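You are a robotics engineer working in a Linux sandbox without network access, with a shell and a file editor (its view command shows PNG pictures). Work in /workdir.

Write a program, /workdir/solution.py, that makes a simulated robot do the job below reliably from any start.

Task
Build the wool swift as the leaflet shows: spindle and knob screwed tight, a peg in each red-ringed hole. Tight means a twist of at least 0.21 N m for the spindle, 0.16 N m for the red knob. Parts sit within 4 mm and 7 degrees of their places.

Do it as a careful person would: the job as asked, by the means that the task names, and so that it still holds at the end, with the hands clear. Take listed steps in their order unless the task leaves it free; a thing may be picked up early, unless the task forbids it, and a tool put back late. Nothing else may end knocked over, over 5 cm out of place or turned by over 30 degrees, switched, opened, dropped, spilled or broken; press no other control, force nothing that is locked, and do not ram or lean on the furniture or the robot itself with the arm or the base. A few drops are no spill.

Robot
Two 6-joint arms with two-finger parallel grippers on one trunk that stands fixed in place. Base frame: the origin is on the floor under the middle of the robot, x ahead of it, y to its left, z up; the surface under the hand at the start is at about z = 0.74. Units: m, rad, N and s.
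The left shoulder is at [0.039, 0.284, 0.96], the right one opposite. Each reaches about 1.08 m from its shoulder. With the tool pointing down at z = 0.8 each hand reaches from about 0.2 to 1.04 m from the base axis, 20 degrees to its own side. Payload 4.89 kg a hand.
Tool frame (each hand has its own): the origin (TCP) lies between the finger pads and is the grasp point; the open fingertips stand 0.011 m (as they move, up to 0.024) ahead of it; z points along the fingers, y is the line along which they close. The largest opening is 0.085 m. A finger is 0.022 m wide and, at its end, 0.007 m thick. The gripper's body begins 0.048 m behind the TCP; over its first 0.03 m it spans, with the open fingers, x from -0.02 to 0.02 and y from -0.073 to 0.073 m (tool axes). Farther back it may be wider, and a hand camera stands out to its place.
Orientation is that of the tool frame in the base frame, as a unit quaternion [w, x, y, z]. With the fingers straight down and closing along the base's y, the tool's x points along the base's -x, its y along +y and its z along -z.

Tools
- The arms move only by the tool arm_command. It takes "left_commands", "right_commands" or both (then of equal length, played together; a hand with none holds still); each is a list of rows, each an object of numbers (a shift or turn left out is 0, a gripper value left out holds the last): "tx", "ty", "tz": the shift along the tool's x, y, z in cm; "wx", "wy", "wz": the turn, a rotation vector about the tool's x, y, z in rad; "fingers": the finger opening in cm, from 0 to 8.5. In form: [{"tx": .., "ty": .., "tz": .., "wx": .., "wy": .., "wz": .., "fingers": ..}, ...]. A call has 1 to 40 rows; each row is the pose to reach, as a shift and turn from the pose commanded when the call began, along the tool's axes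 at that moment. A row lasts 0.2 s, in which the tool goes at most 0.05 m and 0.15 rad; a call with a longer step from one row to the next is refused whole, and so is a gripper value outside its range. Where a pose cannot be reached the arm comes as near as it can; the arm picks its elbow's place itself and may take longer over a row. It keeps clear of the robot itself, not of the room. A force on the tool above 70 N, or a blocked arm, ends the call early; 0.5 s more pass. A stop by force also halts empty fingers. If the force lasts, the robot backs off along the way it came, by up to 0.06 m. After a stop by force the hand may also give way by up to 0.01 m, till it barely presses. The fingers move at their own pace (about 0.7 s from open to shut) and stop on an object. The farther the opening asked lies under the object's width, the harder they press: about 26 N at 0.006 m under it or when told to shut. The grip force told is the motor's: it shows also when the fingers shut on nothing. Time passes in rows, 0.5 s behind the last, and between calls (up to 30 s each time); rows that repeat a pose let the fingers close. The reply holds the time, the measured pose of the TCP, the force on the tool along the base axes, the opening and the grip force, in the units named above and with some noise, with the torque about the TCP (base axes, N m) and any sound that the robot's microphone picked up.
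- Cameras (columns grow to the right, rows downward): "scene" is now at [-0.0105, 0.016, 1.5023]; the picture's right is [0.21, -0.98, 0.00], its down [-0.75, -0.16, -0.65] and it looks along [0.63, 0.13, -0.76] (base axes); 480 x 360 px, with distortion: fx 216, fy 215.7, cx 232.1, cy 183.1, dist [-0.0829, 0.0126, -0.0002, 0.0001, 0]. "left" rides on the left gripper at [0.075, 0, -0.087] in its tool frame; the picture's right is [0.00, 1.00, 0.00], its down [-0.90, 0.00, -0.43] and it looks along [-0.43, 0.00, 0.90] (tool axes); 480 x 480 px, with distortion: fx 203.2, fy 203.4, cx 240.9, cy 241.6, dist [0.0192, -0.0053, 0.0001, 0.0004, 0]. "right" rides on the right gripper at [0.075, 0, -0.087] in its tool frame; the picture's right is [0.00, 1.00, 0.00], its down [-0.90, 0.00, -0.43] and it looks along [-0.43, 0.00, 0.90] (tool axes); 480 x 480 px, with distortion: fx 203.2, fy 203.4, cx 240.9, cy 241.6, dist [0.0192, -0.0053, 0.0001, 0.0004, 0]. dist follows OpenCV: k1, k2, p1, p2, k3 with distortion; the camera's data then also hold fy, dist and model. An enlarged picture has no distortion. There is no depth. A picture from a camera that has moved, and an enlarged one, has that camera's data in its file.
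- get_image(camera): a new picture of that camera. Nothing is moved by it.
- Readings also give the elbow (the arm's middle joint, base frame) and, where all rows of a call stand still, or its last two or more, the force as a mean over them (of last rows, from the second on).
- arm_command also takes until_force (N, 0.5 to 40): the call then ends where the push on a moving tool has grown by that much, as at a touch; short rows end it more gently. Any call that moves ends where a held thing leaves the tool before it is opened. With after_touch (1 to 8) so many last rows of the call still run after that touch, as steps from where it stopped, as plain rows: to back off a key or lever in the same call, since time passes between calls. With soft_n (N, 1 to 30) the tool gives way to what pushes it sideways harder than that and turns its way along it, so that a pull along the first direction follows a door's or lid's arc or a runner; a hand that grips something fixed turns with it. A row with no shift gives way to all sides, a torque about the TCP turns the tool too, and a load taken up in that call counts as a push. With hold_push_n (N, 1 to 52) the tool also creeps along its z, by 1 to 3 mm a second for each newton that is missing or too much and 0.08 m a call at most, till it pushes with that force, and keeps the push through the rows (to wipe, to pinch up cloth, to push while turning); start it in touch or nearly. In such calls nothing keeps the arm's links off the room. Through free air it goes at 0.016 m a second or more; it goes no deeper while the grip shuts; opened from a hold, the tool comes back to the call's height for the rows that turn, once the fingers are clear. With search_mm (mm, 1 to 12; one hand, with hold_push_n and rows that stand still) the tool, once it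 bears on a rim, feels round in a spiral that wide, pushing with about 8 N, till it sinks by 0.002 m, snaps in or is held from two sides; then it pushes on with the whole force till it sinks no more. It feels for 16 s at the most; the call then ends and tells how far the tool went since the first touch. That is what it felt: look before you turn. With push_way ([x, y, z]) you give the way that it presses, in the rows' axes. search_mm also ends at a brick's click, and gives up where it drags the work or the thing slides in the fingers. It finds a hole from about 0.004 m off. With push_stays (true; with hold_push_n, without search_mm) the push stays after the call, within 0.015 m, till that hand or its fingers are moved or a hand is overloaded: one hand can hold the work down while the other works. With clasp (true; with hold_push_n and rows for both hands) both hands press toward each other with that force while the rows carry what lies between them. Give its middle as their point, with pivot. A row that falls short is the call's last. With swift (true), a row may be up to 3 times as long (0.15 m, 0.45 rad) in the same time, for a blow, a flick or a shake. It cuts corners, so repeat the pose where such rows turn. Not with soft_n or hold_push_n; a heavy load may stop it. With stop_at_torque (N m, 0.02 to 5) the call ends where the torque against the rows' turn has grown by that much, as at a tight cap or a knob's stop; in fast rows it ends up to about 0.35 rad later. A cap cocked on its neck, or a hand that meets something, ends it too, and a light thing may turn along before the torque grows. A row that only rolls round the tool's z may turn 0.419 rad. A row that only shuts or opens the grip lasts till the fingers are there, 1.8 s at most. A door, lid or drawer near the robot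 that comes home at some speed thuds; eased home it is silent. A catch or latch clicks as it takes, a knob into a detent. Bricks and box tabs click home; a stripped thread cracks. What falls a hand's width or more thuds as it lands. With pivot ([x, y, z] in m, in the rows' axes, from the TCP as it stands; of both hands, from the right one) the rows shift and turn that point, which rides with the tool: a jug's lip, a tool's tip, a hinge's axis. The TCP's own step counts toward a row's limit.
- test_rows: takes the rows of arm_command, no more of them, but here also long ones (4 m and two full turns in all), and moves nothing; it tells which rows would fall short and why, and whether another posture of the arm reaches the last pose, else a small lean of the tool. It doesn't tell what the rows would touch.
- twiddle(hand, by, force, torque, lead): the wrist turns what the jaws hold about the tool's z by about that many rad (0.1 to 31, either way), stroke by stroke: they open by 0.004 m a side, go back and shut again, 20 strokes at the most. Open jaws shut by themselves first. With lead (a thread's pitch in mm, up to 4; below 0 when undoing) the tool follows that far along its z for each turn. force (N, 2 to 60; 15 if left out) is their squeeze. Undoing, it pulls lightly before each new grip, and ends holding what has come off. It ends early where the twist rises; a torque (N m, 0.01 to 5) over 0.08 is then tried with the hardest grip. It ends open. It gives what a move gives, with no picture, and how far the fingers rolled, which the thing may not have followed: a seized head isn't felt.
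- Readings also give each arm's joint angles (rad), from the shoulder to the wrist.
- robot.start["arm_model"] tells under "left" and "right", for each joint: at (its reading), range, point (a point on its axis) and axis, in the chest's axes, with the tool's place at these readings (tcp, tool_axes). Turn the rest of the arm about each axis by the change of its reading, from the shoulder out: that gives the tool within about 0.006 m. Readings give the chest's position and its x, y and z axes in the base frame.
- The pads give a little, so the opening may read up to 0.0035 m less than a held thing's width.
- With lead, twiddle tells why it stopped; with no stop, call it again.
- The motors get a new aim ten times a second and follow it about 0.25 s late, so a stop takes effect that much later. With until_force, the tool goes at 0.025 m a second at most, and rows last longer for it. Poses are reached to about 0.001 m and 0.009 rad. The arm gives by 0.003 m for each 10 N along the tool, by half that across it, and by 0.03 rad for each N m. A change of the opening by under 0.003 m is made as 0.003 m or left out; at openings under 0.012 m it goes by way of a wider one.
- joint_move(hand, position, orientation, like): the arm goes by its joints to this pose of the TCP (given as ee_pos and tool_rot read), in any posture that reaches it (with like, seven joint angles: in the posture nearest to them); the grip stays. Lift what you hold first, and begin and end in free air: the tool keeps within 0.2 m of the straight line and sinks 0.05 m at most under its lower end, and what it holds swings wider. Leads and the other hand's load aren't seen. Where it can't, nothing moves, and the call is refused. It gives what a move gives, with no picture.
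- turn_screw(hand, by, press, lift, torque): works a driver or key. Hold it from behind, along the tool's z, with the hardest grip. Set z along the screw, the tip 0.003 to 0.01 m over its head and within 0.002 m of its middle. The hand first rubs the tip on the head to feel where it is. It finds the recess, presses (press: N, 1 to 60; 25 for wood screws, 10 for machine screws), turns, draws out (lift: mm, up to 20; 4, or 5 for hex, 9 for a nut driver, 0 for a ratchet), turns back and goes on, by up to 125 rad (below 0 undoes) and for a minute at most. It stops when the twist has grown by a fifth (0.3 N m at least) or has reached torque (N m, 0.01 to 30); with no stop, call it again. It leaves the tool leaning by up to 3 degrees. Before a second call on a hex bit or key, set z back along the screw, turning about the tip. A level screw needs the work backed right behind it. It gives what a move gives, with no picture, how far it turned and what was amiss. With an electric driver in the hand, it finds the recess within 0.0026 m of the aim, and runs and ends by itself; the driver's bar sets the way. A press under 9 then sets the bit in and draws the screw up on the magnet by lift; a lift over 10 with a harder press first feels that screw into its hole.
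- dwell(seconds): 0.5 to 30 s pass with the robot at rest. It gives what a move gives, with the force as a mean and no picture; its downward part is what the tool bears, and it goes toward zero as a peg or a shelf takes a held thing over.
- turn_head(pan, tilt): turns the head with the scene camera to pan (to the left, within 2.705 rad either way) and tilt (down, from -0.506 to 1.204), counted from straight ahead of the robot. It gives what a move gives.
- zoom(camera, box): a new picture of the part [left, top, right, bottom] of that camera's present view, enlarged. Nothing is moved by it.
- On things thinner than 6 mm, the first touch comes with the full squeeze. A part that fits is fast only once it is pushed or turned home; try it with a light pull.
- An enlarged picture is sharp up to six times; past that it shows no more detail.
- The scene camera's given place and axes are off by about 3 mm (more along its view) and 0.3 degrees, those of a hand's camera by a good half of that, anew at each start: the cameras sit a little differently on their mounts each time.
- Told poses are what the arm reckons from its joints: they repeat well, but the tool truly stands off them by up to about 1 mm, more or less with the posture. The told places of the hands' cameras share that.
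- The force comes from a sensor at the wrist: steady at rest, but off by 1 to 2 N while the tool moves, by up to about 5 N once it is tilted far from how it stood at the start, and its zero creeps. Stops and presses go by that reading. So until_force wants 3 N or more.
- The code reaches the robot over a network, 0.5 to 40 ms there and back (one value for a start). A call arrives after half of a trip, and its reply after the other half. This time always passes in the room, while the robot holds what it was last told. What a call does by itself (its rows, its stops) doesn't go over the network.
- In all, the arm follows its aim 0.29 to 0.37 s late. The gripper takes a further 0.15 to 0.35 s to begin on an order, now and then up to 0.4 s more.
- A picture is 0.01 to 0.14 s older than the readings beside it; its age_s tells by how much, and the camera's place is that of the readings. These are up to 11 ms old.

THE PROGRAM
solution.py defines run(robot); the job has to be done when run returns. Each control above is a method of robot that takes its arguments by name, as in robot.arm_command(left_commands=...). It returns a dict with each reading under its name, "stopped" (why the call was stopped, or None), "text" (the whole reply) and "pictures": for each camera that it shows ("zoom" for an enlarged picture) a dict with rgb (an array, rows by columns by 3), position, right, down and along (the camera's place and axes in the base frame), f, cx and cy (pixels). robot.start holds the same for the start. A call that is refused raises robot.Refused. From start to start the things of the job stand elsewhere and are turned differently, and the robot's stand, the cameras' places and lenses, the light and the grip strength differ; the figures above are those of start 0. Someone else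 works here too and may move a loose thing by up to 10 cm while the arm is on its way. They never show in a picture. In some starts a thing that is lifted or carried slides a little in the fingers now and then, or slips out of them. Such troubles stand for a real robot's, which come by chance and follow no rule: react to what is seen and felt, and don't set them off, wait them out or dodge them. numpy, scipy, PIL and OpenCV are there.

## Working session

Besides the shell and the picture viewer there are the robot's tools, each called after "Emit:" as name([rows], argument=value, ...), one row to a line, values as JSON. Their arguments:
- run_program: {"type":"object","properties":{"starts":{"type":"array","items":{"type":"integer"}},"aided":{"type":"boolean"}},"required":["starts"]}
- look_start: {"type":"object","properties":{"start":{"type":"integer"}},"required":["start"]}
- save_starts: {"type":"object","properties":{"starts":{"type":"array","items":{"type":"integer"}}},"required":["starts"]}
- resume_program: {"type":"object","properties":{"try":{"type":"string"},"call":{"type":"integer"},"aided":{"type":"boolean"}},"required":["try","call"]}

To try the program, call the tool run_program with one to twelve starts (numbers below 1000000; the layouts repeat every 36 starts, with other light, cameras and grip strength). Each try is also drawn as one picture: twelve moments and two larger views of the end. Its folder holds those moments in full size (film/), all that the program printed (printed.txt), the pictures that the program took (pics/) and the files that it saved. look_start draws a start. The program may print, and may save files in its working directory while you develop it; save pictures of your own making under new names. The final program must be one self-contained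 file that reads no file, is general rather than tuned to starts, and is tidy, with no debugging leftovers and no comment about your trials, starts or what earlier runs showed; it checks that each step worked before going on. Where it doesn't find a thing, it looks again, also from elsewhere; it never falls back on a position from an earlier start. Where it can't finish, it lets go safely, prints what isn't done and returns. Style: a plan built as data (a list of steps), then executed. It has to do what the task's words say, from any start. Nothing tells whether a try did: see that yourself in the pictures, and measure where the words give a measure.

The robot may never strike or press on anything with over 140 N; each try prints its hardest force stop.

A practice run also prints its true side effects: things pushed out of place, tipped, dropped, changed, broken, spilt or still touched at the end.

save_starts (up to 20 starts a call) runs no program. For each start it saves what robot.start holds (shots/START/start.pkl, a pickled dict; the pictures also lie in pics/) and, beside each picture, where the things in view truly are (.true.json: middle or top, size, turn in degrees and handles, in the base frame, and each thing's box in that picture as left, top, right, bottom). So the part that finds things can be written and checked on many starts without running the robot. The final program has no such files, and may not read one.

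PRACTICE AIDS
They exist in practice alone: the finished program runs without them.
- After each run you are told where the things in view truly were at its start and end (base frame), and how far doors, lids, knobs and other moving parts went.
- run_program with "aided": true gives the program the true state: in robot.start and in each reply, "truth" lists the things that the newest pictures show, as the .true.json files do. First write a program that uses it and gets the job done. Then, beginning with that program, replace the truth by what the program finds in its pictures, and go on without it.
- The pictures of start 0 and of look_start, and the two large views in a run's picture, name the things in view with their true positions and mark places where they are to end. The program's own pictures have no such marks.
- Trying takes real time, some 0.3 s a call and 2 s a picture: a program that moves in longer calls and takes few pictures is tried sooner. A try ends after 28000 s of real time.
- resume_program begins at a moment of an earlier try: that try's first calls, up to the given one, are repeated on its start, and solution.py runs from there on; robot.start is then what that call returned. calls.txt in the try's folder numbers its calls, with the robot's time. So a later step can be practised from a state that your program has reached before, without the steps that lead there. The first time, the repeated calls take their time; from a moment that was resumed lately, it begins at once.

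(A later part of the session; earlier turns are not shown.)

View /workdir/runs/044_start22/film.png

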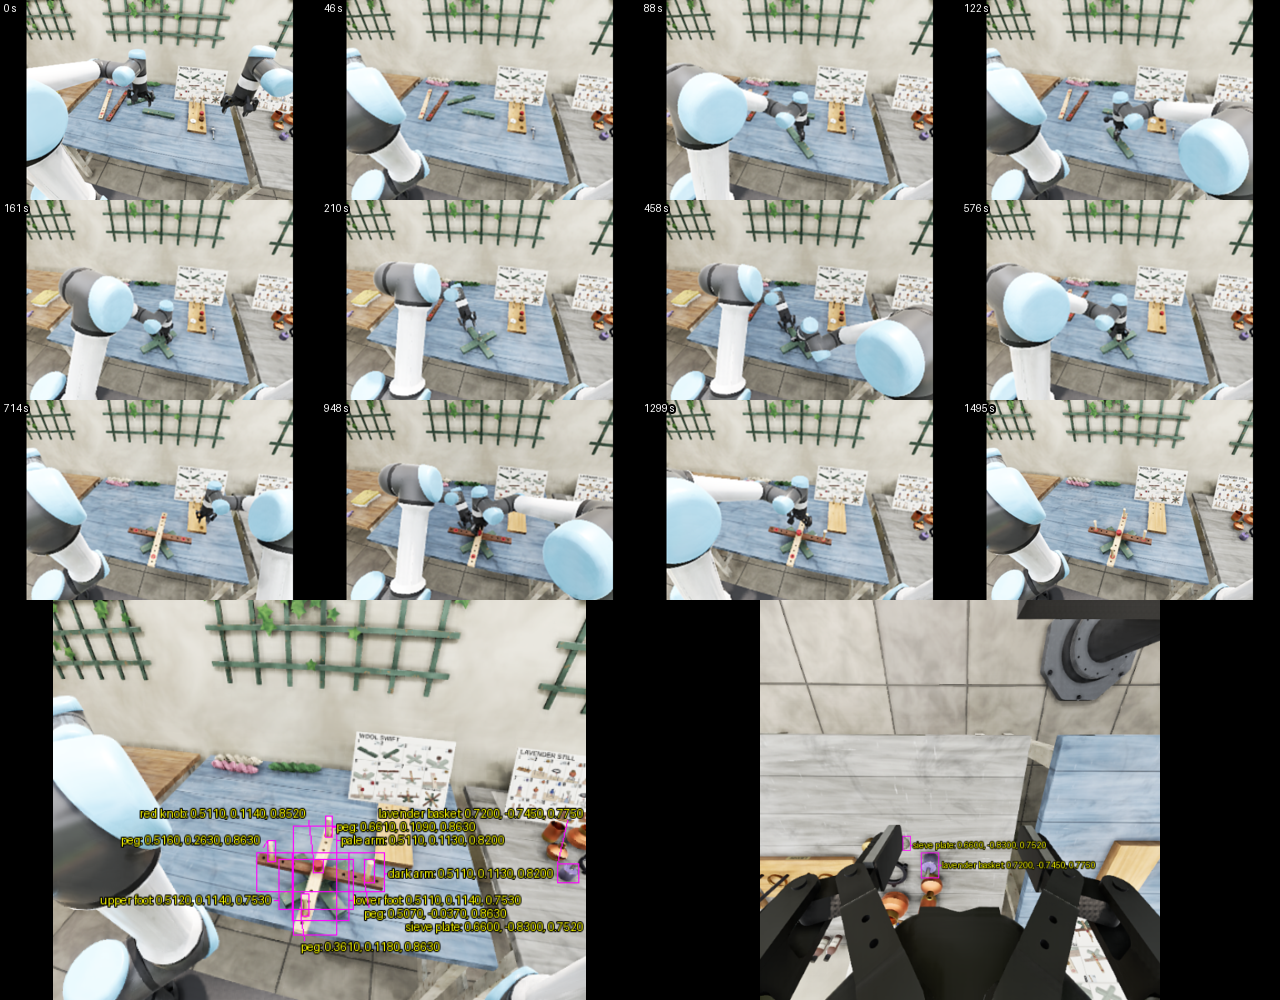

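```bash
cd /workdir && sed -n 1000,1480p solution.py
```

```text
                break

    def feel(self, *waypoints, force=4.0, step=2.5 * MM):
        """Goes slowly through the waypoints until something is touched. Tells whether it was."""
        poses = []
        for start, goal in itertools.pairwise([self.aim, *waypoints]):
            poses += self.leg(start, goal, step)
        return bool(self.play(poses, until_force=force))

    def shut_on(self, width, name):
        self.width, self.open_to = width, self.opening
        self.play([self.aim], fingers=0)
        if abs(self.opening - width) > 3.5 * MM:
            raise Trouble(f"the fingers did not shut on the {name} as they should")

    def release(self):
        if self.opening < self.open_to - 2 * MM:
            self.play([self.aim], fingers=self.open_to)
        self.held, self.open_to = None, 0.0

    @property
    def is_loaded(self):
        return self.opening > max(self.width - 8 * MM, 3 * MM)

    def check_load(self):
        if not self.is_loaded:
            raise Trouble(f"the {self.held.name} slipped out of the fingers")
        self.held.pose = self.load

    def moment(self, centre):
        """The torque that the hand feels about the vertical through a point."""
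        return float((self.reading("torque") + np.cross(self.pose[:3, 3] - centre, self.reading("contact_force")))[2])

    def solids(self):
        return [solid.moved(self.pose) for solid in hand_solids(self.opening)]

    @property
    def load(self):
        """The pose of the held part."""
        return self.pose @ self.grasp

    def zoom(self, box):
        data = self.link.call("zoom", camera=self.side, box=[float(edge) for edge in box])["pictures"]["zoom"]
        return Picture(data, self.correction, self.solids())

    def picture_of(self, points):
        """An enlarged picture of the square part of the view that holds these points."""
        local = carry(inverse(self.pose @ self.mount), points)
        size = self.lens[3:]
        pixels = np.clip(self.lens[0] * local[:, :2] / np.maximum(local[:, 2:], 0.02) + self.lens[1:3], 0, size)
        low, high = pixels.min(0), pixels.max(0)
        half = np.clip((high - low).max() / 2, size.min() / 12, size.min() / 2 - 8)
        middle = np.clip((low + high) / 2, half, size - half)
        return self.zoom([*(middle - half), *(middle + half)])


class Link:
    """The robot's controls, with the newest readings."""

    def __init__(self, robot):
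        self.robot = robot
        self.state = dict(robot.start)

    def call(self, control, **arguments):
        try:
            reply = getattr(self.robot, control)(**arguments)
        except self.robot.Refused as refusal:
            raise Trouble(f"{control} was refused: {refusal}") from refusal
        self.state.update(reply)
        return reply


# ---------------------------------------------------------------- what stands where

@dataclass(eq=False)
class Part:
    name: str
    kind: Kind
    pose: np.ndarray = None
    built: bool = False
    lost_at: np.ndarray = None

    def solids(self):
        return [solid.moved(self.pose) for solid in self.kind.shape.solids]

    def skin(self):
        return carry(self.pose, self.kind.shape.skin)

    def lose(self, last_pose):
        self.pose, self.lost_at = None, last_pose


ON_TABLE = {"parts board": BOARD, "lower foot": FOOT_BELOW, "upper foot": FOOT_ABOVE, "dark arm": ARM_BELOW,
            "pale arm": ARM_ABOVE, "leaflet": LEAFLET, "spindle": SPINDLE}
# The board's kit, with the place of each part's origin on the board in mm.
ON_BOARD = {"spacer": (SPACER, (32, -45, 23)), "bearing ring": (BEARING, (-30, -75, 16.5)),
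            "collar": (COLLAR, (32, -125, 16.5)), "knob": (KNOB, (35, 20, 24.5)),
            "peg 1": (PEG, (30, 80, 12)), "peg 2": (PEG, (-30, 80, 12)),
            "peg 3": (PEG, (30, 135, 12)), "peg 4": (PEG, (-30, 135, 12))}
TABLE_TOP = Solid(frame((0.8, 0.2, TABLE - 0.1)), np.array([0.6, 1.2, 0.1]))
SIGHTED = 0.35


def nearest_alike(part, pose):
    """Of the poses that look the same, the one turned least from the part's last."""
    if part.kind.period_at(pose) != np.pi:
        return pose
    return max(pose, pose @ spin(Z * np.pi), key=lambda each: each[:3, 0] @ part.pose[:3, 0])


class Bench:
    """The things on the table as last seen, and the room between them."""

    def __init__(self):
        self.parts = {name: Part(name, kind) for name, kind in ON_TABLE.items()}
        self.parts.update({name: Part(name, kind) for name, (kind, _) in ON_BOARD.items()})
        self.edges = None

    def __getitem__(self, name):
        return self.parts[name]

    def solids(self, *but):
        return [solid for part in self.parts.values() if part.pose is not None and part not in but
                for solid in part.solids()]

    def skin(self, *but):
        return np.vstack([part.skin() for part in self.parts.values() if part.pose is not None and part not in but])

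    def inland(self, points):
        """The least distance of the points from the table's edges."""
        front, right, left = self.edges
        return float(min(points[..., 0].min() - front, points[..., 1].min() - right, left - points[..., 1].max()))

    def top_near(self, pose, *but):
        """The height of the highest thing within a hand's width of a place."""
        points = np.vstack([self.skin(*but), np.r_[pose[:2, 3], TABLE]])
        return float(points[np.linalg.norm(points[:, :2] - pose[:2, 3], axis=-1) < 0.045, 2].max())

    def may_rest(self, part, pose):
        """Whether a thing can be there: on the table, not inside another one, and the leaflet facing the robot."""
        if self.inland(pose[:3, 3]) < 0 or (part.kind is LEAFLET and (pose[0, 3] < 0.7 or pose[0, 0] < 0.85)):
            return False
        placed, riding = Part(part.name, part.kind, pose), self.riding_on(part)
        others = [other for other in self.parts.values() if other.pose is not None and other not in riding]
        solids = self.solids(*riding)
        covered = np.mean(np.any([solid.distance(carry(pose, part.kind.spots)) < 1.5 * MM for solid in solids], 0))
        depths = [clearance(placed.skin(), solids)] + [clearance(other.skin(), placed.solids()) for other in others]
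        return covered < 0.3 and min(depths) > -5 * MM

    def riding_on(self, part):
        """A part and all that goes with it when it is moved."""
        if part.kind is BOARD and part.pose is not None:
            kit = [self[name] for name in ON_BOARD if self[name].pose is not None and not self[name].built]
            return [part] + [each for each in kit if clearance(each.skin(), part.solids()) < 2 * MM]
        return [other for other in self.parts.values() if other.built] if part.built else [part]

    def shift(self, part, moved):
        """Notes that a part has moved. When the swift's arms spin, its feet stay."""
        spins = part.built and part.kind in (ARM_BELOW, ARM_ABOVE)
        axis = self["spindle"].pose[:3, 3] if spins else None
        for other in self.riding_on(part):
            stays = spins and other.kind not in (ARM_BELOW, ARM_ABOVE, PEG)
            other.pose = (frame(carry(moved, axis) - axis) if stays else moved) @ other.pose

    def settled(self, part, pose):
        """The pose in which a thing rests on what is under it: on the lowest plane that lies above all of that."""
        own = carry(pose, part.kind.shape.skin)
        ground = frame((*own.mean(0)[:2], own[:, 2].min()), Z * lengthwise(pose))
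        half = np.abs(carry(inverse(ground), own)).max(0)[:2]
        under = carry(inverse(ground), self.skin(part))
        corners = [(*(half * signs), TABLE - ground[2, 3]) for signs in itertools.product((1, -1), repeat=2)]
        under = np.vstack([under[(np.abs(under[:, :2]) < half - MM).all(-1)], corners])
        plane = linprog((1, 0, 0), -np.c_[np.ones(len(under)), under[:, :2]], -under[:, 2], bounds=(None, None)).x
        return ground @ frame(Z * plane[0], swing(Z, unit(np.r_[-plane[1:], 1]))) @ inverse(ground) @ pose

    def grounded(self, part, pose, eye):
        """The pose, shifted along the line of sight until the thing just touches what is behind it."""
        solids, sight = self.solids(part) + [TABLE_TOP], unit(pose[:3, 3] - eye)
        shifted = [frame(sight * depth * MM) @ pose for depth in range(12, -13, -1)]
        return next((each for each in shifted if clearance(carry(each, part.kind.shape.skin), solids) > -MM), pose)

    def sightings_in_holes(self, pictures, part):
        """(merit, pose) pairs for a peg that has dropped into the mouth of a free hole, upright or leaning."""
        board, bars = self["parts board"], (self["dark arm"], self["pale arm"])
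        holes = [board.pose @ frame(np.array(place) * MM) for kind, place in ON_BOARD.values() if kind is PEG]
        holes += [bar.pose @ frame(np.array([x, 0, 9]) * MM) for bar in bars for x in (RED_RING, -RED_RING)]
        leans = [np.eye(4)] + [spin(axis * 25 * DEG) @ frame(Z * 10 * MM) for axis in level_directions(45)]
        others, twists = self.solids(part), twists_of(np.eye(4), (2, 2, 0), (9, 9, 0))
        for hole in holes:
            if clearance(carry(hole, PEG.spots[2:]), others) > 0:
                poses, mouth = [hole @ lean for lean in leans], hole[:3, 3]
                fits = [match(pictures, [(PEG.shape, pose)], others, mouth, twists, HEIGHT_PLAY) for pose in poses]
                found, pose = max(zip(fits, poses), key=lambda pair: pair[0].support)
                if found.support > MATCHED:
                    yield found.support, found.motion @ pose

    def sightings(self, pictures, part, rest, lift):
        """(merit, pose) pairs for a part that rests so on the table or, with a lift, on other things."""
        rest = raised(rest, TABLE + lift)
        view, is_lost = TopView(pictures, level_of(part.kind, rest)), part.lost_at is not None
        if is_lost and not lift:
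            view.blank(self.skin(*self.riding_on(part)))
        guesses = view.candidates(part.kind, rest)
        if lift:
            pairs = ((guess, self.settled(part, guess)) for guess in itertools.islice(guesses, 40))
            guesses = (pose for guess, pose in pairs if abs(pose[2, 3] - guess[2, 3]) < 14 * MM
                       and np.linalg.norm(turn_of(pose @ inverse(guess))) < 24 * DEG)
        guesses = (pose for pose in guesses if self.may_rest(part, pose))
        return [refit(pictures, part.kind, pose, 12 if lift else 6)
                for pose in itertools.islice(guesses, 8 if is_lost and not lift else 4)]

    def spot(self, pictures, part, lifts=(0,), near=None):
        """Poses at which the pictures may show a part, the most likely first."""
        found = [(merit, pose, 0.6 * bool(lift)) for lift, rest in itertools.product(lifts, part.kind.rests)
                 for merit, pose in self.sightings(pictures, part, rest, lift)]
        if part.kind is PEG:
            found += [(merit, pose, 0.6) for merit, pose in self.sightings_in_holes(pictures, part)]
        least = SIGHTED if near is None and part.kind is not LEAFLET else SIGHTED / 2
        ranked = [(merit / (1 + oddness + (0 if near is None else gap(pose, near) / 0.4)), pose)
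                  for merit, pose, oddness in found if merit > least]
        return [pose for _, pose in sorted(ranked, key=lambda each: -each[0])]

    def read_survey(self, pictures):
        """Notes the things that have not been seen yet. Tells the names of those still missing."""
        self.edges = self.edges or TopView(pictures, TABLE).table_edges()
        for name in ON_TABLE:
            part = self[name]
            if part.pose is None:
                part.pose = next(iter(self.spot(pictures, part)), None)
                if part.kind is BOARD and part.pose is not None:
                    self.stock_board(pictures)
        return [name for name in ON_TABLE if self[name].pose is None and name != "leaflet"]

    def review(self, pictures, but):
        """Notes the new place of each thing on the table that the pictures should show, but do not."""
        for part in (self[name] for name in ON_TABLE if name != "leaflet"):
            is_base = part.name == "lower foot"
            if part is but or part.pose is None or (part.built and not is_base):
                continue
            spots = carry(part.pose, part.kind.spots)
            in_view = np.any([picture.shows(spots) for picture in pictures], 0).mean() > 0.6
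            if in_view and refit(pictures, part.kind, part.pose, 6, self.solids(part))[0] < SIGHTED:
                near = [pose for pose in self.spot(pictures, part) if gap(pose, part.pose) < 0.15]
                if near:
                    self.shift(part, nearest_alike(part, near[0]) @ inverse(part.pose))

    def stock_board(self, pictures):
        """Expects the kit at its places on the board, whichever way round the board shows its colours."""
        def kit(board):
            return {name: board @ frame(np.array(place) * MM) for name, (_, place) in ON_BOARD.items()}
        board = self["parts board"]
        board.pose = max(board.pose, board.pose @ spin(Z * np.pi), key=lambda pose: sum(
            colour_share(pictures, self[name].kind, place) for name, place in kit(pose).items()))
        for name, pose in kit(board.pose).items():
            self[name].pose = pose

    def room(self, arm, pose, opening, solids):
        """The least distance from the arm at a tool pose to the solids and the table; negative if out of reach."""
        posture = arm.posture(pose)
        if posture is None:
            return -1.0
        solids = solids + [TABLE_TOP]
        least = clearance(carry(pose, hand_skin(round(opening / MM))), solids)
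        for (start, end), radius in zip(itertools.pairwise(posture.joints), (0.055, 0.06, 0.085)):
            least = min(least, clearance(np.linspace(start, end, 8), solids, radius + least) - radius)
        return least

    def squeeze(self, arm, tool, opening, solids):
        """How tight it is for the open hand to come down to a tool pose. The tips may end close above a top."""
        if self.room(arm, tool, opening, solids) < 0.5 * MM:
            return np.inf
        rooms = (self.room(arm, raised(tool, height * MM), opening, solids) for height in (9, 28, 50))
        return 2 * crowding(min(rooms), 2.5 * MM, 10 * MM)

    def choose_site(self, left, right):
        """A pose for the lower foot that leaves room for the whole swift, in reach of both hands."""
        lower, upper, pale = self["lower foot"], self["upper foot"], self["pale arm"]
        others = self.solids(lower, upper)
        tall = self.solids(*(self[name] for name in ON_TABLE if name != "leaflet"))
        foot = FOOT_BELOW.shape.skin[::7]
        cross = np.vstack([foot, carry(spin(Z * np.pi / 2), foot)])
        spokes = [toward(angle) for angle in (45, 135, 225, 315)]
        swift = np.array([spoke * length + Z * 0.02 for spoke in spokes for length in np.linspace(0.05, 0.2, 8)])

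        def judge(site):
            feet, arms = carry(site, cross), carry(site, swift)
            cost = crowding(self.inland(feet), 0.012, 0.035)
            cost += crowding(clearance(feet, others, 0.06), 0.018, 0.06)
            cost += crowding(clearance(carry(site, foot), upper.solids(), 0.05), 0.018, 0.05)
            cost += crowding(clearance(arms, tall, 0.12), 0.06, 0.12)
            cost += crowding(np.linalg.norm((arms - pale.pose[:3, 3])[:, :2], axis=-1).min(), 0.08, 0.14)
            reaches = [(left, site[:3, 3])] + [(right, carry(site, spoke * RED_RING * MM)) for spoke in spokes]
            for arm, place in reaches if np.isfinite(cost) else ():
                posture = arm.posture(pointing(place + Z * 0.2, bearing(place - arm.base)))
                cost += crowding(posture.spare if posture else -1, 0.01, 0.08)
            return cost, site

        xs, ys = spread(self.edges[0] + 0.12, 0.72, 0.02), spread(-0.15, 0.45, 0.02)
        places = itertools.product(xs, ys, range(0, 180, 15))
        options = [(np.hypot(x - 0.52, y - 0.12) / 0.12 + 0.1 * abs(np.cos(2 * yaw * DEG)),
                    frame((x, y, TABLE), Z * yaw * DEG) @ FOOT_BELOW.rests[0]) for x, y, yaw in places]
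        site = cheapest(options, judge)[1]
        if site is None:
            raise Trouble("there is no room on the table to build the swift")
        return site

    def free_places(self, part, near, rests):
        """(cost, pose) pairs for setting a part down on the table: the nearest places that have room round them."""
        def cost(pose):
            points = carry(pose, part.kind.shape.skin[::3])
            return (gap_across(pose, near) / 0.15 + crowding(self.inland(points), 0.03, 0.08)
                    + crowding(clearance(points, others, 0.07), 0.025, 0.07))

        others = self.solids(part)
        grid = itertools.product(spread(self.edges[0] + 0.07, 0.8, 0.05), spread(-0.25, 0.6, 0.05), rests)
        poses = [frame((x, y, TABLE), Z * yaw) @ rest
                 for x, y, rest in grid for yaw in spread(0, part.kind.period_at(rest), 30 * DEG)[:-1]]
        places = ((cost(pose), pose) for pose in sorted(poses, key=lambda pose: gap_across(pose, near)))
        return list(itertools.islice((place for place in places if np.isfinite(place[0])), 200))


# ---------------------------------------------------------------- choosing grips

TIP_GAP = 1.5 * MM
LEAD_OF_TIPS = 10 * MM
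STROKE = 85 * DEG
FOOT_END = Hold(0, 45, 6)
ARM_SIDE = Hold(0, 36, 6)
TILTS = np.array([0, 12, -12, 24, -24, 36, -36, 46, -46, 53, -53]) * DEG


@dataclass
class Move:
    """One pick and place: the arm, its tool pose at the pick, the part's width there, the opening, and where to."""
    arm: Arm
    tool: np.ndarray
    width: float
    opening: float
    goal: np.ndarray
    is_last: bool = True


def tool_at(point, closing, tilt, hold, floor):
    """The tool pose that holds a point from above, tilted about the closing direction, with the tips above a floor."""
    fingers = carry(spin(closing * tilt), unit(closing * closing[2] - Z))
    sideways = np.cross(closing, fingers)
    spare = point[2] - floor - TIP_GAP - 11 * MM * abs(sideways[2])
    depth = min(hold.depth * MM, spare / -fingers[2])
    if depth < min(hold.depth * MM, 0):
        return None
    tool = frame(point + fingers * (depth - tip_reach(hold.width * MM)))
    tool[:3, :3] = np.stack([sideways, closing, fingers], -1)
    return tool


def grips(kind, pose, holds=None, floor=None, tilts=TILTS):
    """(hold, tool pose) pairs for a part at this pose. A bar is held beside its middle, which the camera then sees."""
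    floor = floor or max(carry(pose, kind.shape.skin)[:, 2].min(), TABLE)
    for hold in holds or kind.holds:
        if kind.is_round and abs(pose[2, 2]) > (0.99 if kind.has_tip else 0.9):
            closings = [] if hold.on_faces else level_directions()
        else:
            across = unit(np.cross(Z, pose[:3, 2])) if kind.is_round else pose[:3, 1]
            closings = [side * (pose[:3, 2] if hold.on_faces else across) for side in (1, -1)]
        for closing, tilt in itertools.product(closings, tilts):
            point = carry(pose, Z * hold.height * MM) + np.cross(closing, Z) * hold.aside * MM
            tool = tool_at(point, closing, tilt, hold, floor)
            if tool is not None:
                yield hold, tool


def shuts_freely(kind, pose, hold, tool):
    """Whether nothing but the pads meets the part when the fingers shut."""
    own = [solid.moved(pose) for solid in kind.shape.solids]
    return clearance(carry(tool, hand_skin(round(hold.width + 2))), own) > 0.3 * MM


def alike(kind, pose):
    """The poses in which a part fills the same place."""
    return [pose @ spin(Z * angle * DEG) for angle in range(0, 360, 15 if kind.is_round else 180)]


class Planner:
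    """Finds the arm and the grip that can take a part to a goal."""

    def __init__(self, bench, arms):
        self.bench, self.arms = bench, arms

    def best_goal(self, arm, part, tool_in_part, opening, goals):
        """The cost and the goal at which a grip is easiest to let go of."""
        others = self.bench.solids(part)
        tools = [(goal @ tool_in_part, goal) for goal in goals]
        options = [(arm.strain(tool), (tool, goal)) for tool, goal in tools]
        return cheapest(options, lambda option: (self.bench.squeeze(arm, option[0], opening, others), option[1]), 6)

    def direct(self, part, pose, goals):
        """The cost and the move that takes a part from a pose to a goal in one go."""
        others = self.bench.solids(part)

        def judge(option):
            arm, hold, tool, opening = option
            if not shuts_freely(part.kind, pose, hold, tool):
                return np.inf, None
            cost = self.bench.squeeze(arm, tool, opening, others)
            if np.isinf(cost):
                return cost, None
            further, goal = self.best_goal(arm, part, inverse(pose) @ tool, opening, goals)
            return cost + further, Move(arm, tool, hold.width * MM, opening, goal)

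        options = []
        for (hold, tool), arm in itertools.product(grips(part.kind, pose), self.arms):
            hides_tip = part.kind.has_tip and tool[:3, 0] @ pose[:3, 2] > 0.3
            lean = min(angle_between((goal @ inverse(pose) @ tool)[:3, 2], -Z) for goal in goals[:2])
            if lean < MOST_LEAN and not hides_tip:
                cost = hold.cost + arm.strain(tool) + 0.1 * angle_between(tool[:3, 0], arm.pose[:3, 0])
                for gape, extra in ((16, 0), (9, 0.8)):
                    options.append((cost + extra, (arm, hold, tool, (hold.width + gape) * MM)))
        return cheapest(options, judge, 14)

    def onto_table(self, part, near, rests, onward):
        """The move that sets a part down near a pose, where and how the onward cost from there is low.
        Leaning fingers may reach the table a little before the part does."""
        def judge(place):
            cost = onward(place)
            if np.isinf(cost):
                return cost, None
            goals = [raised(goal, LEAD_OF_TIPS) for goal in self.same_rest(part, place)]
            further, move = self.direct(part, part.pose, goals)
            return cost + further, move

        if self.direct(part, part.pose, [part.pose])[1] is None:
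            return None
        move = cheapest(self.bench.free_places(part, near, rests), judge, 6)[1]
        return move and replace(move, goal=raised(move.goal, -LEAD_OF_TIPS), is_last=False)

    @staticmethod
    def same_rest(part, place):
        """The goals that leave a part resting at this place. One that already lies so keeps its side up."""
        if part.kind.is_round and not is_upright(place) and not is_upright(part.pose):
            return [frame(place[:3, 3], Z * (bearing(place[:3, 2]) - bearing(part.pose[:3, 2])))
                    @ frame(-part.pose[:3, 3]) @ part.pose]
        return alike(part.kind, place)

    def plan(self, part, goals):
        """The next move that brings a part toward a goal, or None. A toppled ring or knob is first stood up."""
        kind, halfway = part.kind, frame((part.pose[:3, 3] + goals[0][:3, 3]) / 2)
        if kind.is_round and not kind.has_tip and part.pose[2, 2] < 0.7:
            return self.onto_table(part, halfway, [kind.rests[1 if is_upright(part.pose) else 0]], lambda place: 0.0)
        return (self.direct(part, part.pose, goals)[1]
                or self.onto_table(part, halfway, kind.rests, lambda place: self.direct(part, place, goals)[0]))

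    def release_at(self, arm, pose):
        """The cost and the goal for letting the held part go at a pose, or at one that fills the same place."""
        return self.best_goal(arm, arm.held, inverse(arm.grasp), arm.open_to, alike(arm.held.kind, pose))

    def aside(self, arm):
        """A free place on the table where the held part can be set down with the present grip."""
        places = self.bench.free_places(arm.held, arm.load, arm.held.kind.rests)
        goal = cheapest(places, functools.partial(self.release_at, arm), 6)[1]
        if goal is None:
            raise Trouble(f"there is no room to set the {arm.held.name} down")
        return goal

    def rolling(self, part):
        """The arm, its tool pose with the shut tips on a lying part, and the stroke that rolls the part clear."""
        others, across = self.bench.solids(part), unit(np.cross(Z, part.pose[:3, 2]))
        away = max(across, -across, key=lambda way: clearance(part.skin() + way * 0.015, others))
        wheel = max(part.kind.holds, key=lambda hold: hold.width)
        crest = carry(part.pose, Z * wheel.height * MM) + Z * (wheel.width / 2 * MM + tip_reach(0))
        options = []
        for arm, side, lead in itertools.product(self.arms, (1, -1), spread(-7, 6, 1.5) * MM):
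            tool = pointing(crest + away * lead, bearing(side * away))
            options.append((arm.strain(tool) + lead / MM, (arm, tool, away * 2 * (9 * MM - lead))))

        def judge(option):
            arm, tool, stroke = option
            poses = (tool, frame(stroke) @ tool, raised(tool, 0.03))
            return crowding(min(self.bench.room(arm, pose, 0, others) for pose in poses), MM, 2 * MM), option

        choice = cheapest(options, judge)[1] if part.kind.is_round and not is_upright(part.pose) else None
        if choice is None:
```

```bash
cd /workdir && sed -n 1480,1830p solution.py
```

```text
        if choice is None:
            raise Trouble(f"there is no room to take the {part.name}")
        return choice

    def steadying(self, arm, feet):
        """A tool pose on the end of a foot that leans away and leaves the room over the spindle to the other hand."""
        solids = self.bench.solids() + [drum(110, 120, 400).moved(feet[0].pose)]
        options = []
        for foot, side, flip, tilt in itertools.product(feet, (1, -1), (1, -1), (28, 38, 48)):
            outward = side * foot.pose[:3, 0]
            end = foot.pose[:3, 3] + outward * 0.105
            tool = tool_at(end, flip * np.cross(Z, outward), flip * tilt * DEG, FOOT_END, TABLE)
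            options.append((arm.strain(tool) + 3 * (1 - outward[1] * arm.outward), tool))
        tool = cheapest(options, lambda tool: (self.bench.squeeze(arm, tool, FOOT_END.opening, solids), tool))[1]
        if tool is None:
            raise Trouble("there is no room to hold the feet")
        return tool

    def turning(self, arm, part, hold, underside, tilts, others):
        """A tool pose on an upright part from which the hand can turn it clockwise by a stroke."""
        def judge(tool):
            if not shuts_freely(part.kind, part.pose, hold, tool):
                return np.inf, None
            return max(self.bench.squeeze(arm, pose, hold.opening, others) for pose in swept(tool)), tool

        def swept(tool):
            return [turned_about(tool, part.pose[:3, 3], -Z * angle) for angle in np.linspace(0, STROKE, 4)]

        away = unit(arm.base * (0, 1, 0))
        options = [(max(map(arm.strain, swept(tool))) + 2 * swept(tool)[1][:3, 2] @ away, tool)
                   for _, tool in grips(part.kind, part.pose, [hold], part.pose[2, 3] + underside * MM, tilts)]
        tool = cheapest(options, judge, 10)[1]
        if tool is None:
            raise Trouble(f"there is no room to turn the {part.name}")
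        return tool

    def swinging(self, bar, angle):
        """The arm and the tool pose on one of the swift's arms from which they can be turned by an angle."""
        solids, options = self.bench.solids(), []
        for arm, side, flip in itertools.product(self.arms, (1, -1), (1, -1)):
            tool = tool_at(carry(bar.pose, X * side * 0.088), flip * bar.pose[:3, 1], 0, ARM_SIDE, TABLE)
            options.append((arm.strain(tool) + arm.strain(turned_about(tool, bar.pose[:3, 3], Z * angle)), (arm, tool)))
        choice = cheapest(options, lambda pair: (self.bench.squeeze(*pair, ARM_SIDE.opening, solids), pair))[1]
        if choice is None:
            raise Trouble("there is no room to turn the arms")
        return choice


# ---------------------------------------------------------------- moving about and looking

# Rounds of views over the table: hand, x, y, yaw and outward lean in degrees.
SURVEYS = ((("left", 0.5, 0.5, 0, 0), ("left", 0.8, 0.5, 0, 10),
            ("right", 0.5, -0.15, 0, 0), ("right", 0.8, -0.15, 0, 10)),
           (("right", 0.62, -0.3, 90, 0), ("right", 0.8, -0.05, 0, 20), ("right", 0.5, 0.1, 0, 0),
            ("left", 0.75, 0.2, 0, 10), ("left", 0.62, 0.65, -90, 0)))
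HIGH = 1.06
# How far above the table a lost part is looked for: it may lie on the board, on a bar or against the swift.
LIFTS = np.array([0, 22, 45, 68, 89]) * MM


class Mover:
    """Takes the hands over the table without touching anything, and keeps track of the things on it."""

    def __init__(self, robot):
        self.link = Link(robot)
        self.left, self.right = self.arms = [Arm(self.link, side) for side in ("left", "right")]
        self.bench = Bench()
        self.holder = None

    def obstacles(self, arm, *but):
        other = self.right if arm is self.left else self.left
        return self.bench.solids(arm.held, *but) + other.solids() + [CAMERA_BODY.moved(other.pose)]

    def travel(self, arm, goal, fingers=None):
        """Rises, crosses and comes down to the goal, on the lowest way that is clear."""
        for other in self.arms:
            if other not in (arm, self.holder):
                self.park(other)
        self.cross(arm, goal, fingers)

    def park(self, arm):
        goal = pointing((0.4, 0.65 * arm.outward, HIGH))
        if gap(arm.pose, goal) > 0.02:
            self.cross(arm, goal)

    @staticmethod
    def ways(arm, start, goal):
        """(cost, waypoints) pairs, the lower the cheaper. A load may stay low for a share of the way."""
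        for rise in (0, 0.025, 0.05, 0.08, 0.12, 0.17, 0.24):
            height = max(start[2, 3], goal[2, 3]) + rise
            first, last = (arm.within_reach(raised(pose, height - pose[2, 3])) for pose in (start, goal))
            middle = arm.between(first, last, [0.5])[0]
            central = pointing((np.clip(middle[0, 3], 0.5, 0.6), *middle[1:3, 3]), bearing(-middle[:3, 0]))
            yield rise / 0.1, [first, last]
            yield rise / 0.1 + 1, [first, central, last]
            for share, lift in itertools.product((0.7, 0.5, 0.3), (0, 0.025)):
                knee, under = arm.between(first, last, [share])[0], height - start[2, 3] - lift
                if arm.held and under > 0.02 and gap(first, last) > 0.1:
                    yield (rise - share * under) / 0.1, [raised(first, -under), raised(knee, -under), knee, last]

    def cross(self, arm, goal, fingers=None):
        start, solids = arm.pose, self.obstacles(arm)
        opening = max(arm.opening, fingers or 0)

        def room(pose):
            least = self.bench.room(arm, pose, opening, solids)
            if arm.held:
                load = carry(pose @ arm.grasp, arm.held.kind.shape.skin[::2])
                least = min(least, clearance(load, solids + [TABLE_TOP]))
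            return least

        def judge(way):
            cost = 0.0
            for first, second in itertools.pairwise(way):
                for pose in arm.leg(first, second, 0.02):
                    cost = max(cost, 3 * crowding(room(pose), 4 * MM, 25 * MM))
                    if np.isinf(cost):
                        return cost, None
            ends = arm.leg(start, way[0], 0.02)[1:] + arm.leg(goal, way[-1], 0.02)[1:]
            return cost if all(room(pose) > 0 for pose in ends) else np.inf, way

        way = cheapest(self.ways(arm, start, goal), judge)[1]
        if way is None:
            raise Trouble(f"no clear way for the {arm.side} arm")
        arm.move(*way, goal, fingers=fingers)

    def overview(self, views):
        """Wide pictures from high above the table."""
        pictures = []
        for side, x, y, yaw, lean in views:
            arm = getattr(self, side)
            self.travel(arm, arm.within_reach(pointing((x, y, HIGH), yaw * DEG, -Y * lean * DEG)), fingers=85 * MM)
            pictures += [arm.zoom(box) for box in ((0, 25, 245, 270), (235, 25, 480, 270))]
        return pictures

    def searches(self, pose):
        """Sets of wide pictures: first from above a place, then of the whole table."""
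        x, y = np.clip(pose[:2, 3], (0.45, -0.4), (0.82, 0.8))
        side = "left" if y > 0.1 else "right"
        return map(self.overview, (((side, x, y, 0, 5), (side, x - 0.05, y, 90 * np.sign(0.1 - y), 0)), *SURVEYS))

    def whereabouts(self, part):
        """Sets a part's pose to one guess after another: where it was, then what the searches show."""
        if part.pose is not None:
            yield
        print(f"Looking for the {part.name}.")
        board = self.bench["parts board"]
        known, on_board, tried = part.pose, part in self.bench.riding_on(board), []
        last = part.lost_at if known is None else known
        for pictures in self.searches(last):
            board_was, part.pose = board.pose, known
            self.bench.review(pictures, part)
            if on_board and gap(board.pose, board_was) > 0:
                known = last = part.pose
                yield
            part.lose(last)
            fresh = (pose for pose in self.bench.spot(pictures, part, LIFTS, last)
                     if all(gap(pose, old) > 6 * MM or pose[:3, 2] @ old[:3, 2] < 0.9 for old in tried))
            for part.pose in itertools.islice(fresh, 3):
                tried.append(part.pose)
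                yield
        part.lose(last)

    def hover(self, pose):
        """Takes the nearer hand over a place, to look at it. Tells which."""
        arm = min(self.arms, key=lambda each: gap(each.pose, pose))
        self.travel(arm, arm.overhead(np.r_[pose[:2, 3], self.bench.top_near(pose) + 0.06]), fingers=85 * MM)
        return arm

    def find_swift(self):
        """Makes sure of where the feet stand."""
        feet = [self.bench[name] for name in ("lower foot", "upper foot") if self.bench[name].built]
        for pictures in self.searches(feet[0].pose):
            self.bench.review(pictures, None)
            arm, centre = self.hover(feet[0].pose), feet[0].pose[:3, 3]
            if self.track(self.close_up(arm, centre, 0.13), feet, centre):
                return
        raise Trouble("the feet were not found")

    def close_up(self, arm, focus, radius):
        """A picture of the surroundings of a point and of the near parts of what the hand holds."""
        points = focus + radius * level_directions(45)
        if arm.held:
            load = carry(arm.load, arm.held.kind.shape.skin)
            points = np.vstack([points, load[np.linalg.norm((load - focus)[:, :2], axis=-1) < radius] + Z * 8 * MM])
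        return arm.picture_of(points)

    def track(self, picture, parts, centre, spans=((8,),), cover=(), enough=MATCHED):
        """Fits resting parts that move as one to a picture, within one span of mm and degrees after another.
        Tells whether they were there."""
        first = parts[0]
        bodies, others = [(part.kind.shape, part.pose) for part in parts], [*self.bench.solids(*parts), *cover]
        searches = (np.vstack([flat_twists(first.kind, first.pose, *span), picture.doubt]) for span in spans)
        found = best_of(match([picture], bodies, others, centre, twists, HEIGHT_PLAY) for twists in searches)
        moved = raised(found.motion, centre[2] - carry(found.motion, centre)[2])
        is_there = found.support > enough and (first.built or looks_right(picture, first, found, others))
        if is_there:
            self.bench.shift(first, moved)
        return is_there

    def sees(self, arm, part, reach=8):
        """Looks at a resting part, and notes exactly where it is if it is there. One that was lost may lie askew."""
        kind, middle = part.kind, carry(part.pose, part.kind.spots).mean(0)
        picture = self.close_up(arm, middle, min(kind.radius, 0.09) + 2 * reach * MM)
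        enough = 0.7 if kind.is_round and not kind.has_tip else MATCHED
        follow = functools.partial(self.track, picture, [part], part.pose[:3, 3], ((reach,), (2 * reach,)))
        if part.lost_at is None or arm.correction is None:
            return follow(enough=enough)
        if follow(enough=WELL_MATCHED):
            return True
        others, twists = self.bench.solids(part), loose_twists(kind, part.pose, 10)
        found = match([picture], [(kind.shape, part.pose)], others, middle, twists, HEIGHT_PLAY)
        is_there = found.support > enough and looks_right(picture, part, found, others)
        if is_there:
            part.pose = self.bench.grounded(part, found.motion @ part.pose, picture.eye)
        return is_there

    def check_grasp(self, arm, picture):
        """Notes how the held part sits in the fingers, as it may have slid."""
        arm.check_load()
        part, pads = arm.held, carry(arm.pose, Z * 15 * MM)
        found = best_of(match([picture], [(part.kind.shape, arm.load)], self.bench.solids(part), pads,
                              twists_of(arm.pose, shift, turn), twists_of(arm.pose, (0, 0, 0.3), (0.3, 0, 0.3)))
                        for shift, turn in (((2, 2, 0), (0, 1.5, 0)), ((8, 3, 8), (0, 12, 0))))
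        if found.support < 0.45:
            raise Trouble(f"the {part.name} is not seen in the fingers")
        arm.grasp = inverse(arm.pose) @ found.motion @ arm.load
        part.pose = arm.load


# ---------------------------------------------------------------- handling the parts

@dataclass
class Seat:
    """Where a part belongs, in mm and degrees: on which part and where in its frame, how far it sinks
    from the first touch, how far it is then screwed down, and which further parts show the place."""
    on: str
    place: tuple
    yaw: float = 0.0
    depth: float = 0.0
    thread: float = 0.0
    marks: tuple = ()


@dataclass
class Screwing:
    """How a part is screwed down: where it is held to spin it and to tighten it, how high its underside
    is on its axis in mm, and the twist in N m that makes it tight."""
    spin_hold: Hold
    tight_hold: Hold
    underside: float
    twist: float


LEAD = 1.25
TWIST_MARGIN = 0.17
PECKS = MM * np.array([1.2 * toward(angle) for angle in (0, 120, 240, 60, 180, 300)]
                      + [2.2 * toward(angle) for angle in range(30, 1100, 108)])


class Handler(Mover):
    """Picks parts up, puts them in place and turns them."""

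    def __init__(self, robot):
        super().__init__(robot)
        self.planner = Planner(self.bench, self.arms)

    def take(self, part, goals):
        """Finds a part and picks it up. Tells the move that the grip was chosen for."""
        for _ in self.whereabouts(part):
            if succeeds(self.approach, part, goals):
                move = self.planner.plan(part, goals()) or self.dislodge(part, goals)
                if self.grip(part, move):
                    return move
        raise Trouble(f"the {part.name} was not found")

    def approach(self, part, goals):
        """Brings a hand over a part, turned to take it if there is a grip, and notes exactly where the part is."""
        move = self.planner.plan(part, goals())
        if move:
            self.travel(move.arm, raised(move.tool, 0.05), move.opening)
        if not self.sees(move.arm if move else self.hover(part.pose), part):
            raise Trouble(f"the {part.name} is not seen where it was expected")

    def dislodge(self, part, goals):
        """Rolls a part away from what it lies against, under the fingertips, until it can be taken. Tells the move."""
        for _ in range(4):
            arm, tool, stroke = self.planner.rolling(part)
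            self.travel(arm, raised(tool, 0.02), fingers=0)
            arm.feel(raised(tool, -5 * MM), step=2 * MM)
            pressed = raised(arm.aim, -1.5 * MM)
            arm.play([pressed, *arm.leg(pressed, frame(stroke) @ pressed, 2 * MM)])
            arm.move(raised(arm.aim, 0.02), step=4 * MM)
            part.pose = frame(stroke / 2) @ part.pose
            self.approach(part, goals)
            move = self.planner.plan(part, goals())
            if move:
                return move
        raise Trouble(f"the {part.name} does not roll clear")

    def grip(self, part, move):
        """Comes down on a part, shuts the fingers and lifts it. Tells whether it was still there."""
        arm, planned = move.arm, inverse(move.tool) @ part.pose
        self.travel(arm, raised(move.tool, 0.03), move.opening)
        blocked = arm.feel(move.tool, step=4 * MM) and gap(arm.pose, move.tool) > 3 * MM
        if blocked or not self.sees(arm, part, 4):
            arm.move(raised(move.tool, 0.05))
            return False
        arm.shut_on(move.width, part.name)
        offset = (inverse(arm.pose) @ part.pose - planned)[:3, 3]
        arm.held, arm.grasp = part, frame(offset * (1, 0, 1)) @ planned
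        arm.move(raised(arm.aim, 0.035), step=0.008)
        arm.check_load()
        return True

    def fetch(self, part, goals):
        """Picks a part up with a grip that suits its goal, setting it down and taking it anew if need be."""
        for _ in range(4):
            move = self.take(part, goals)
            if move.is_last:
                return move
            self.lay(move.arm, move.goal)
        raise Trouble(f"no good grip on the {part.name} was found")

    def lay(self, arm, goal):
        """Sets the held part down on the table."""
        self.travel(arm, raised(goal, 0.03) @ inverse(arm.grasp))
        self.check_grasp(arm, self.close_up(arm, goal[:3, 3], 0.07))
        arm.feel(raised(goal, 0.012) @ inverse(arm.grasp), raised(goal, -0.012) @ inverse(arm.grasp))
        arm.check_load()
        if arm.load[2, 3] - goal[2, 3] > LEAD_OF_TIPS + 2 * MM:
            raise Trouble(f"something is in the way of the {arm.held.name}")
        arm.held.pose = raised(arm.load, goal[2, 3] - arm.load[2, 3])
        self.let_go(arm)

    def let_go(self, arm):
        """Opens the fingers and rises until they are clear of the part and of the spindle."""
        arm.release()
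        if arm is self.holder:
            self.holder = None
        arm.move(arm.within_reach(raised(arm.aim, max(self.bench.top_near(arm.pose) + 0.05 - arm.pose[2, 3], 0.03))),
                 step=0.015)

    def seat_pose(self, seat, height=0.0):
        """The pose of a part in its seat, or so many mm above it."""
        return self.bench[seat.on].pose @ frame(np.array(seat.place) * MM + Z * height * MM, Z * seat.yaw * DEG)

    def find_seat(self, arm, seat, cover=()):
        """Looks at a seat that some solids may cover, and notes exactly where it is. Tells the picture."""
        marks = [self.bench[name] for name in (seat.on, *seat.marks)]
        centre = marks[0].pose[:3, 3]
```

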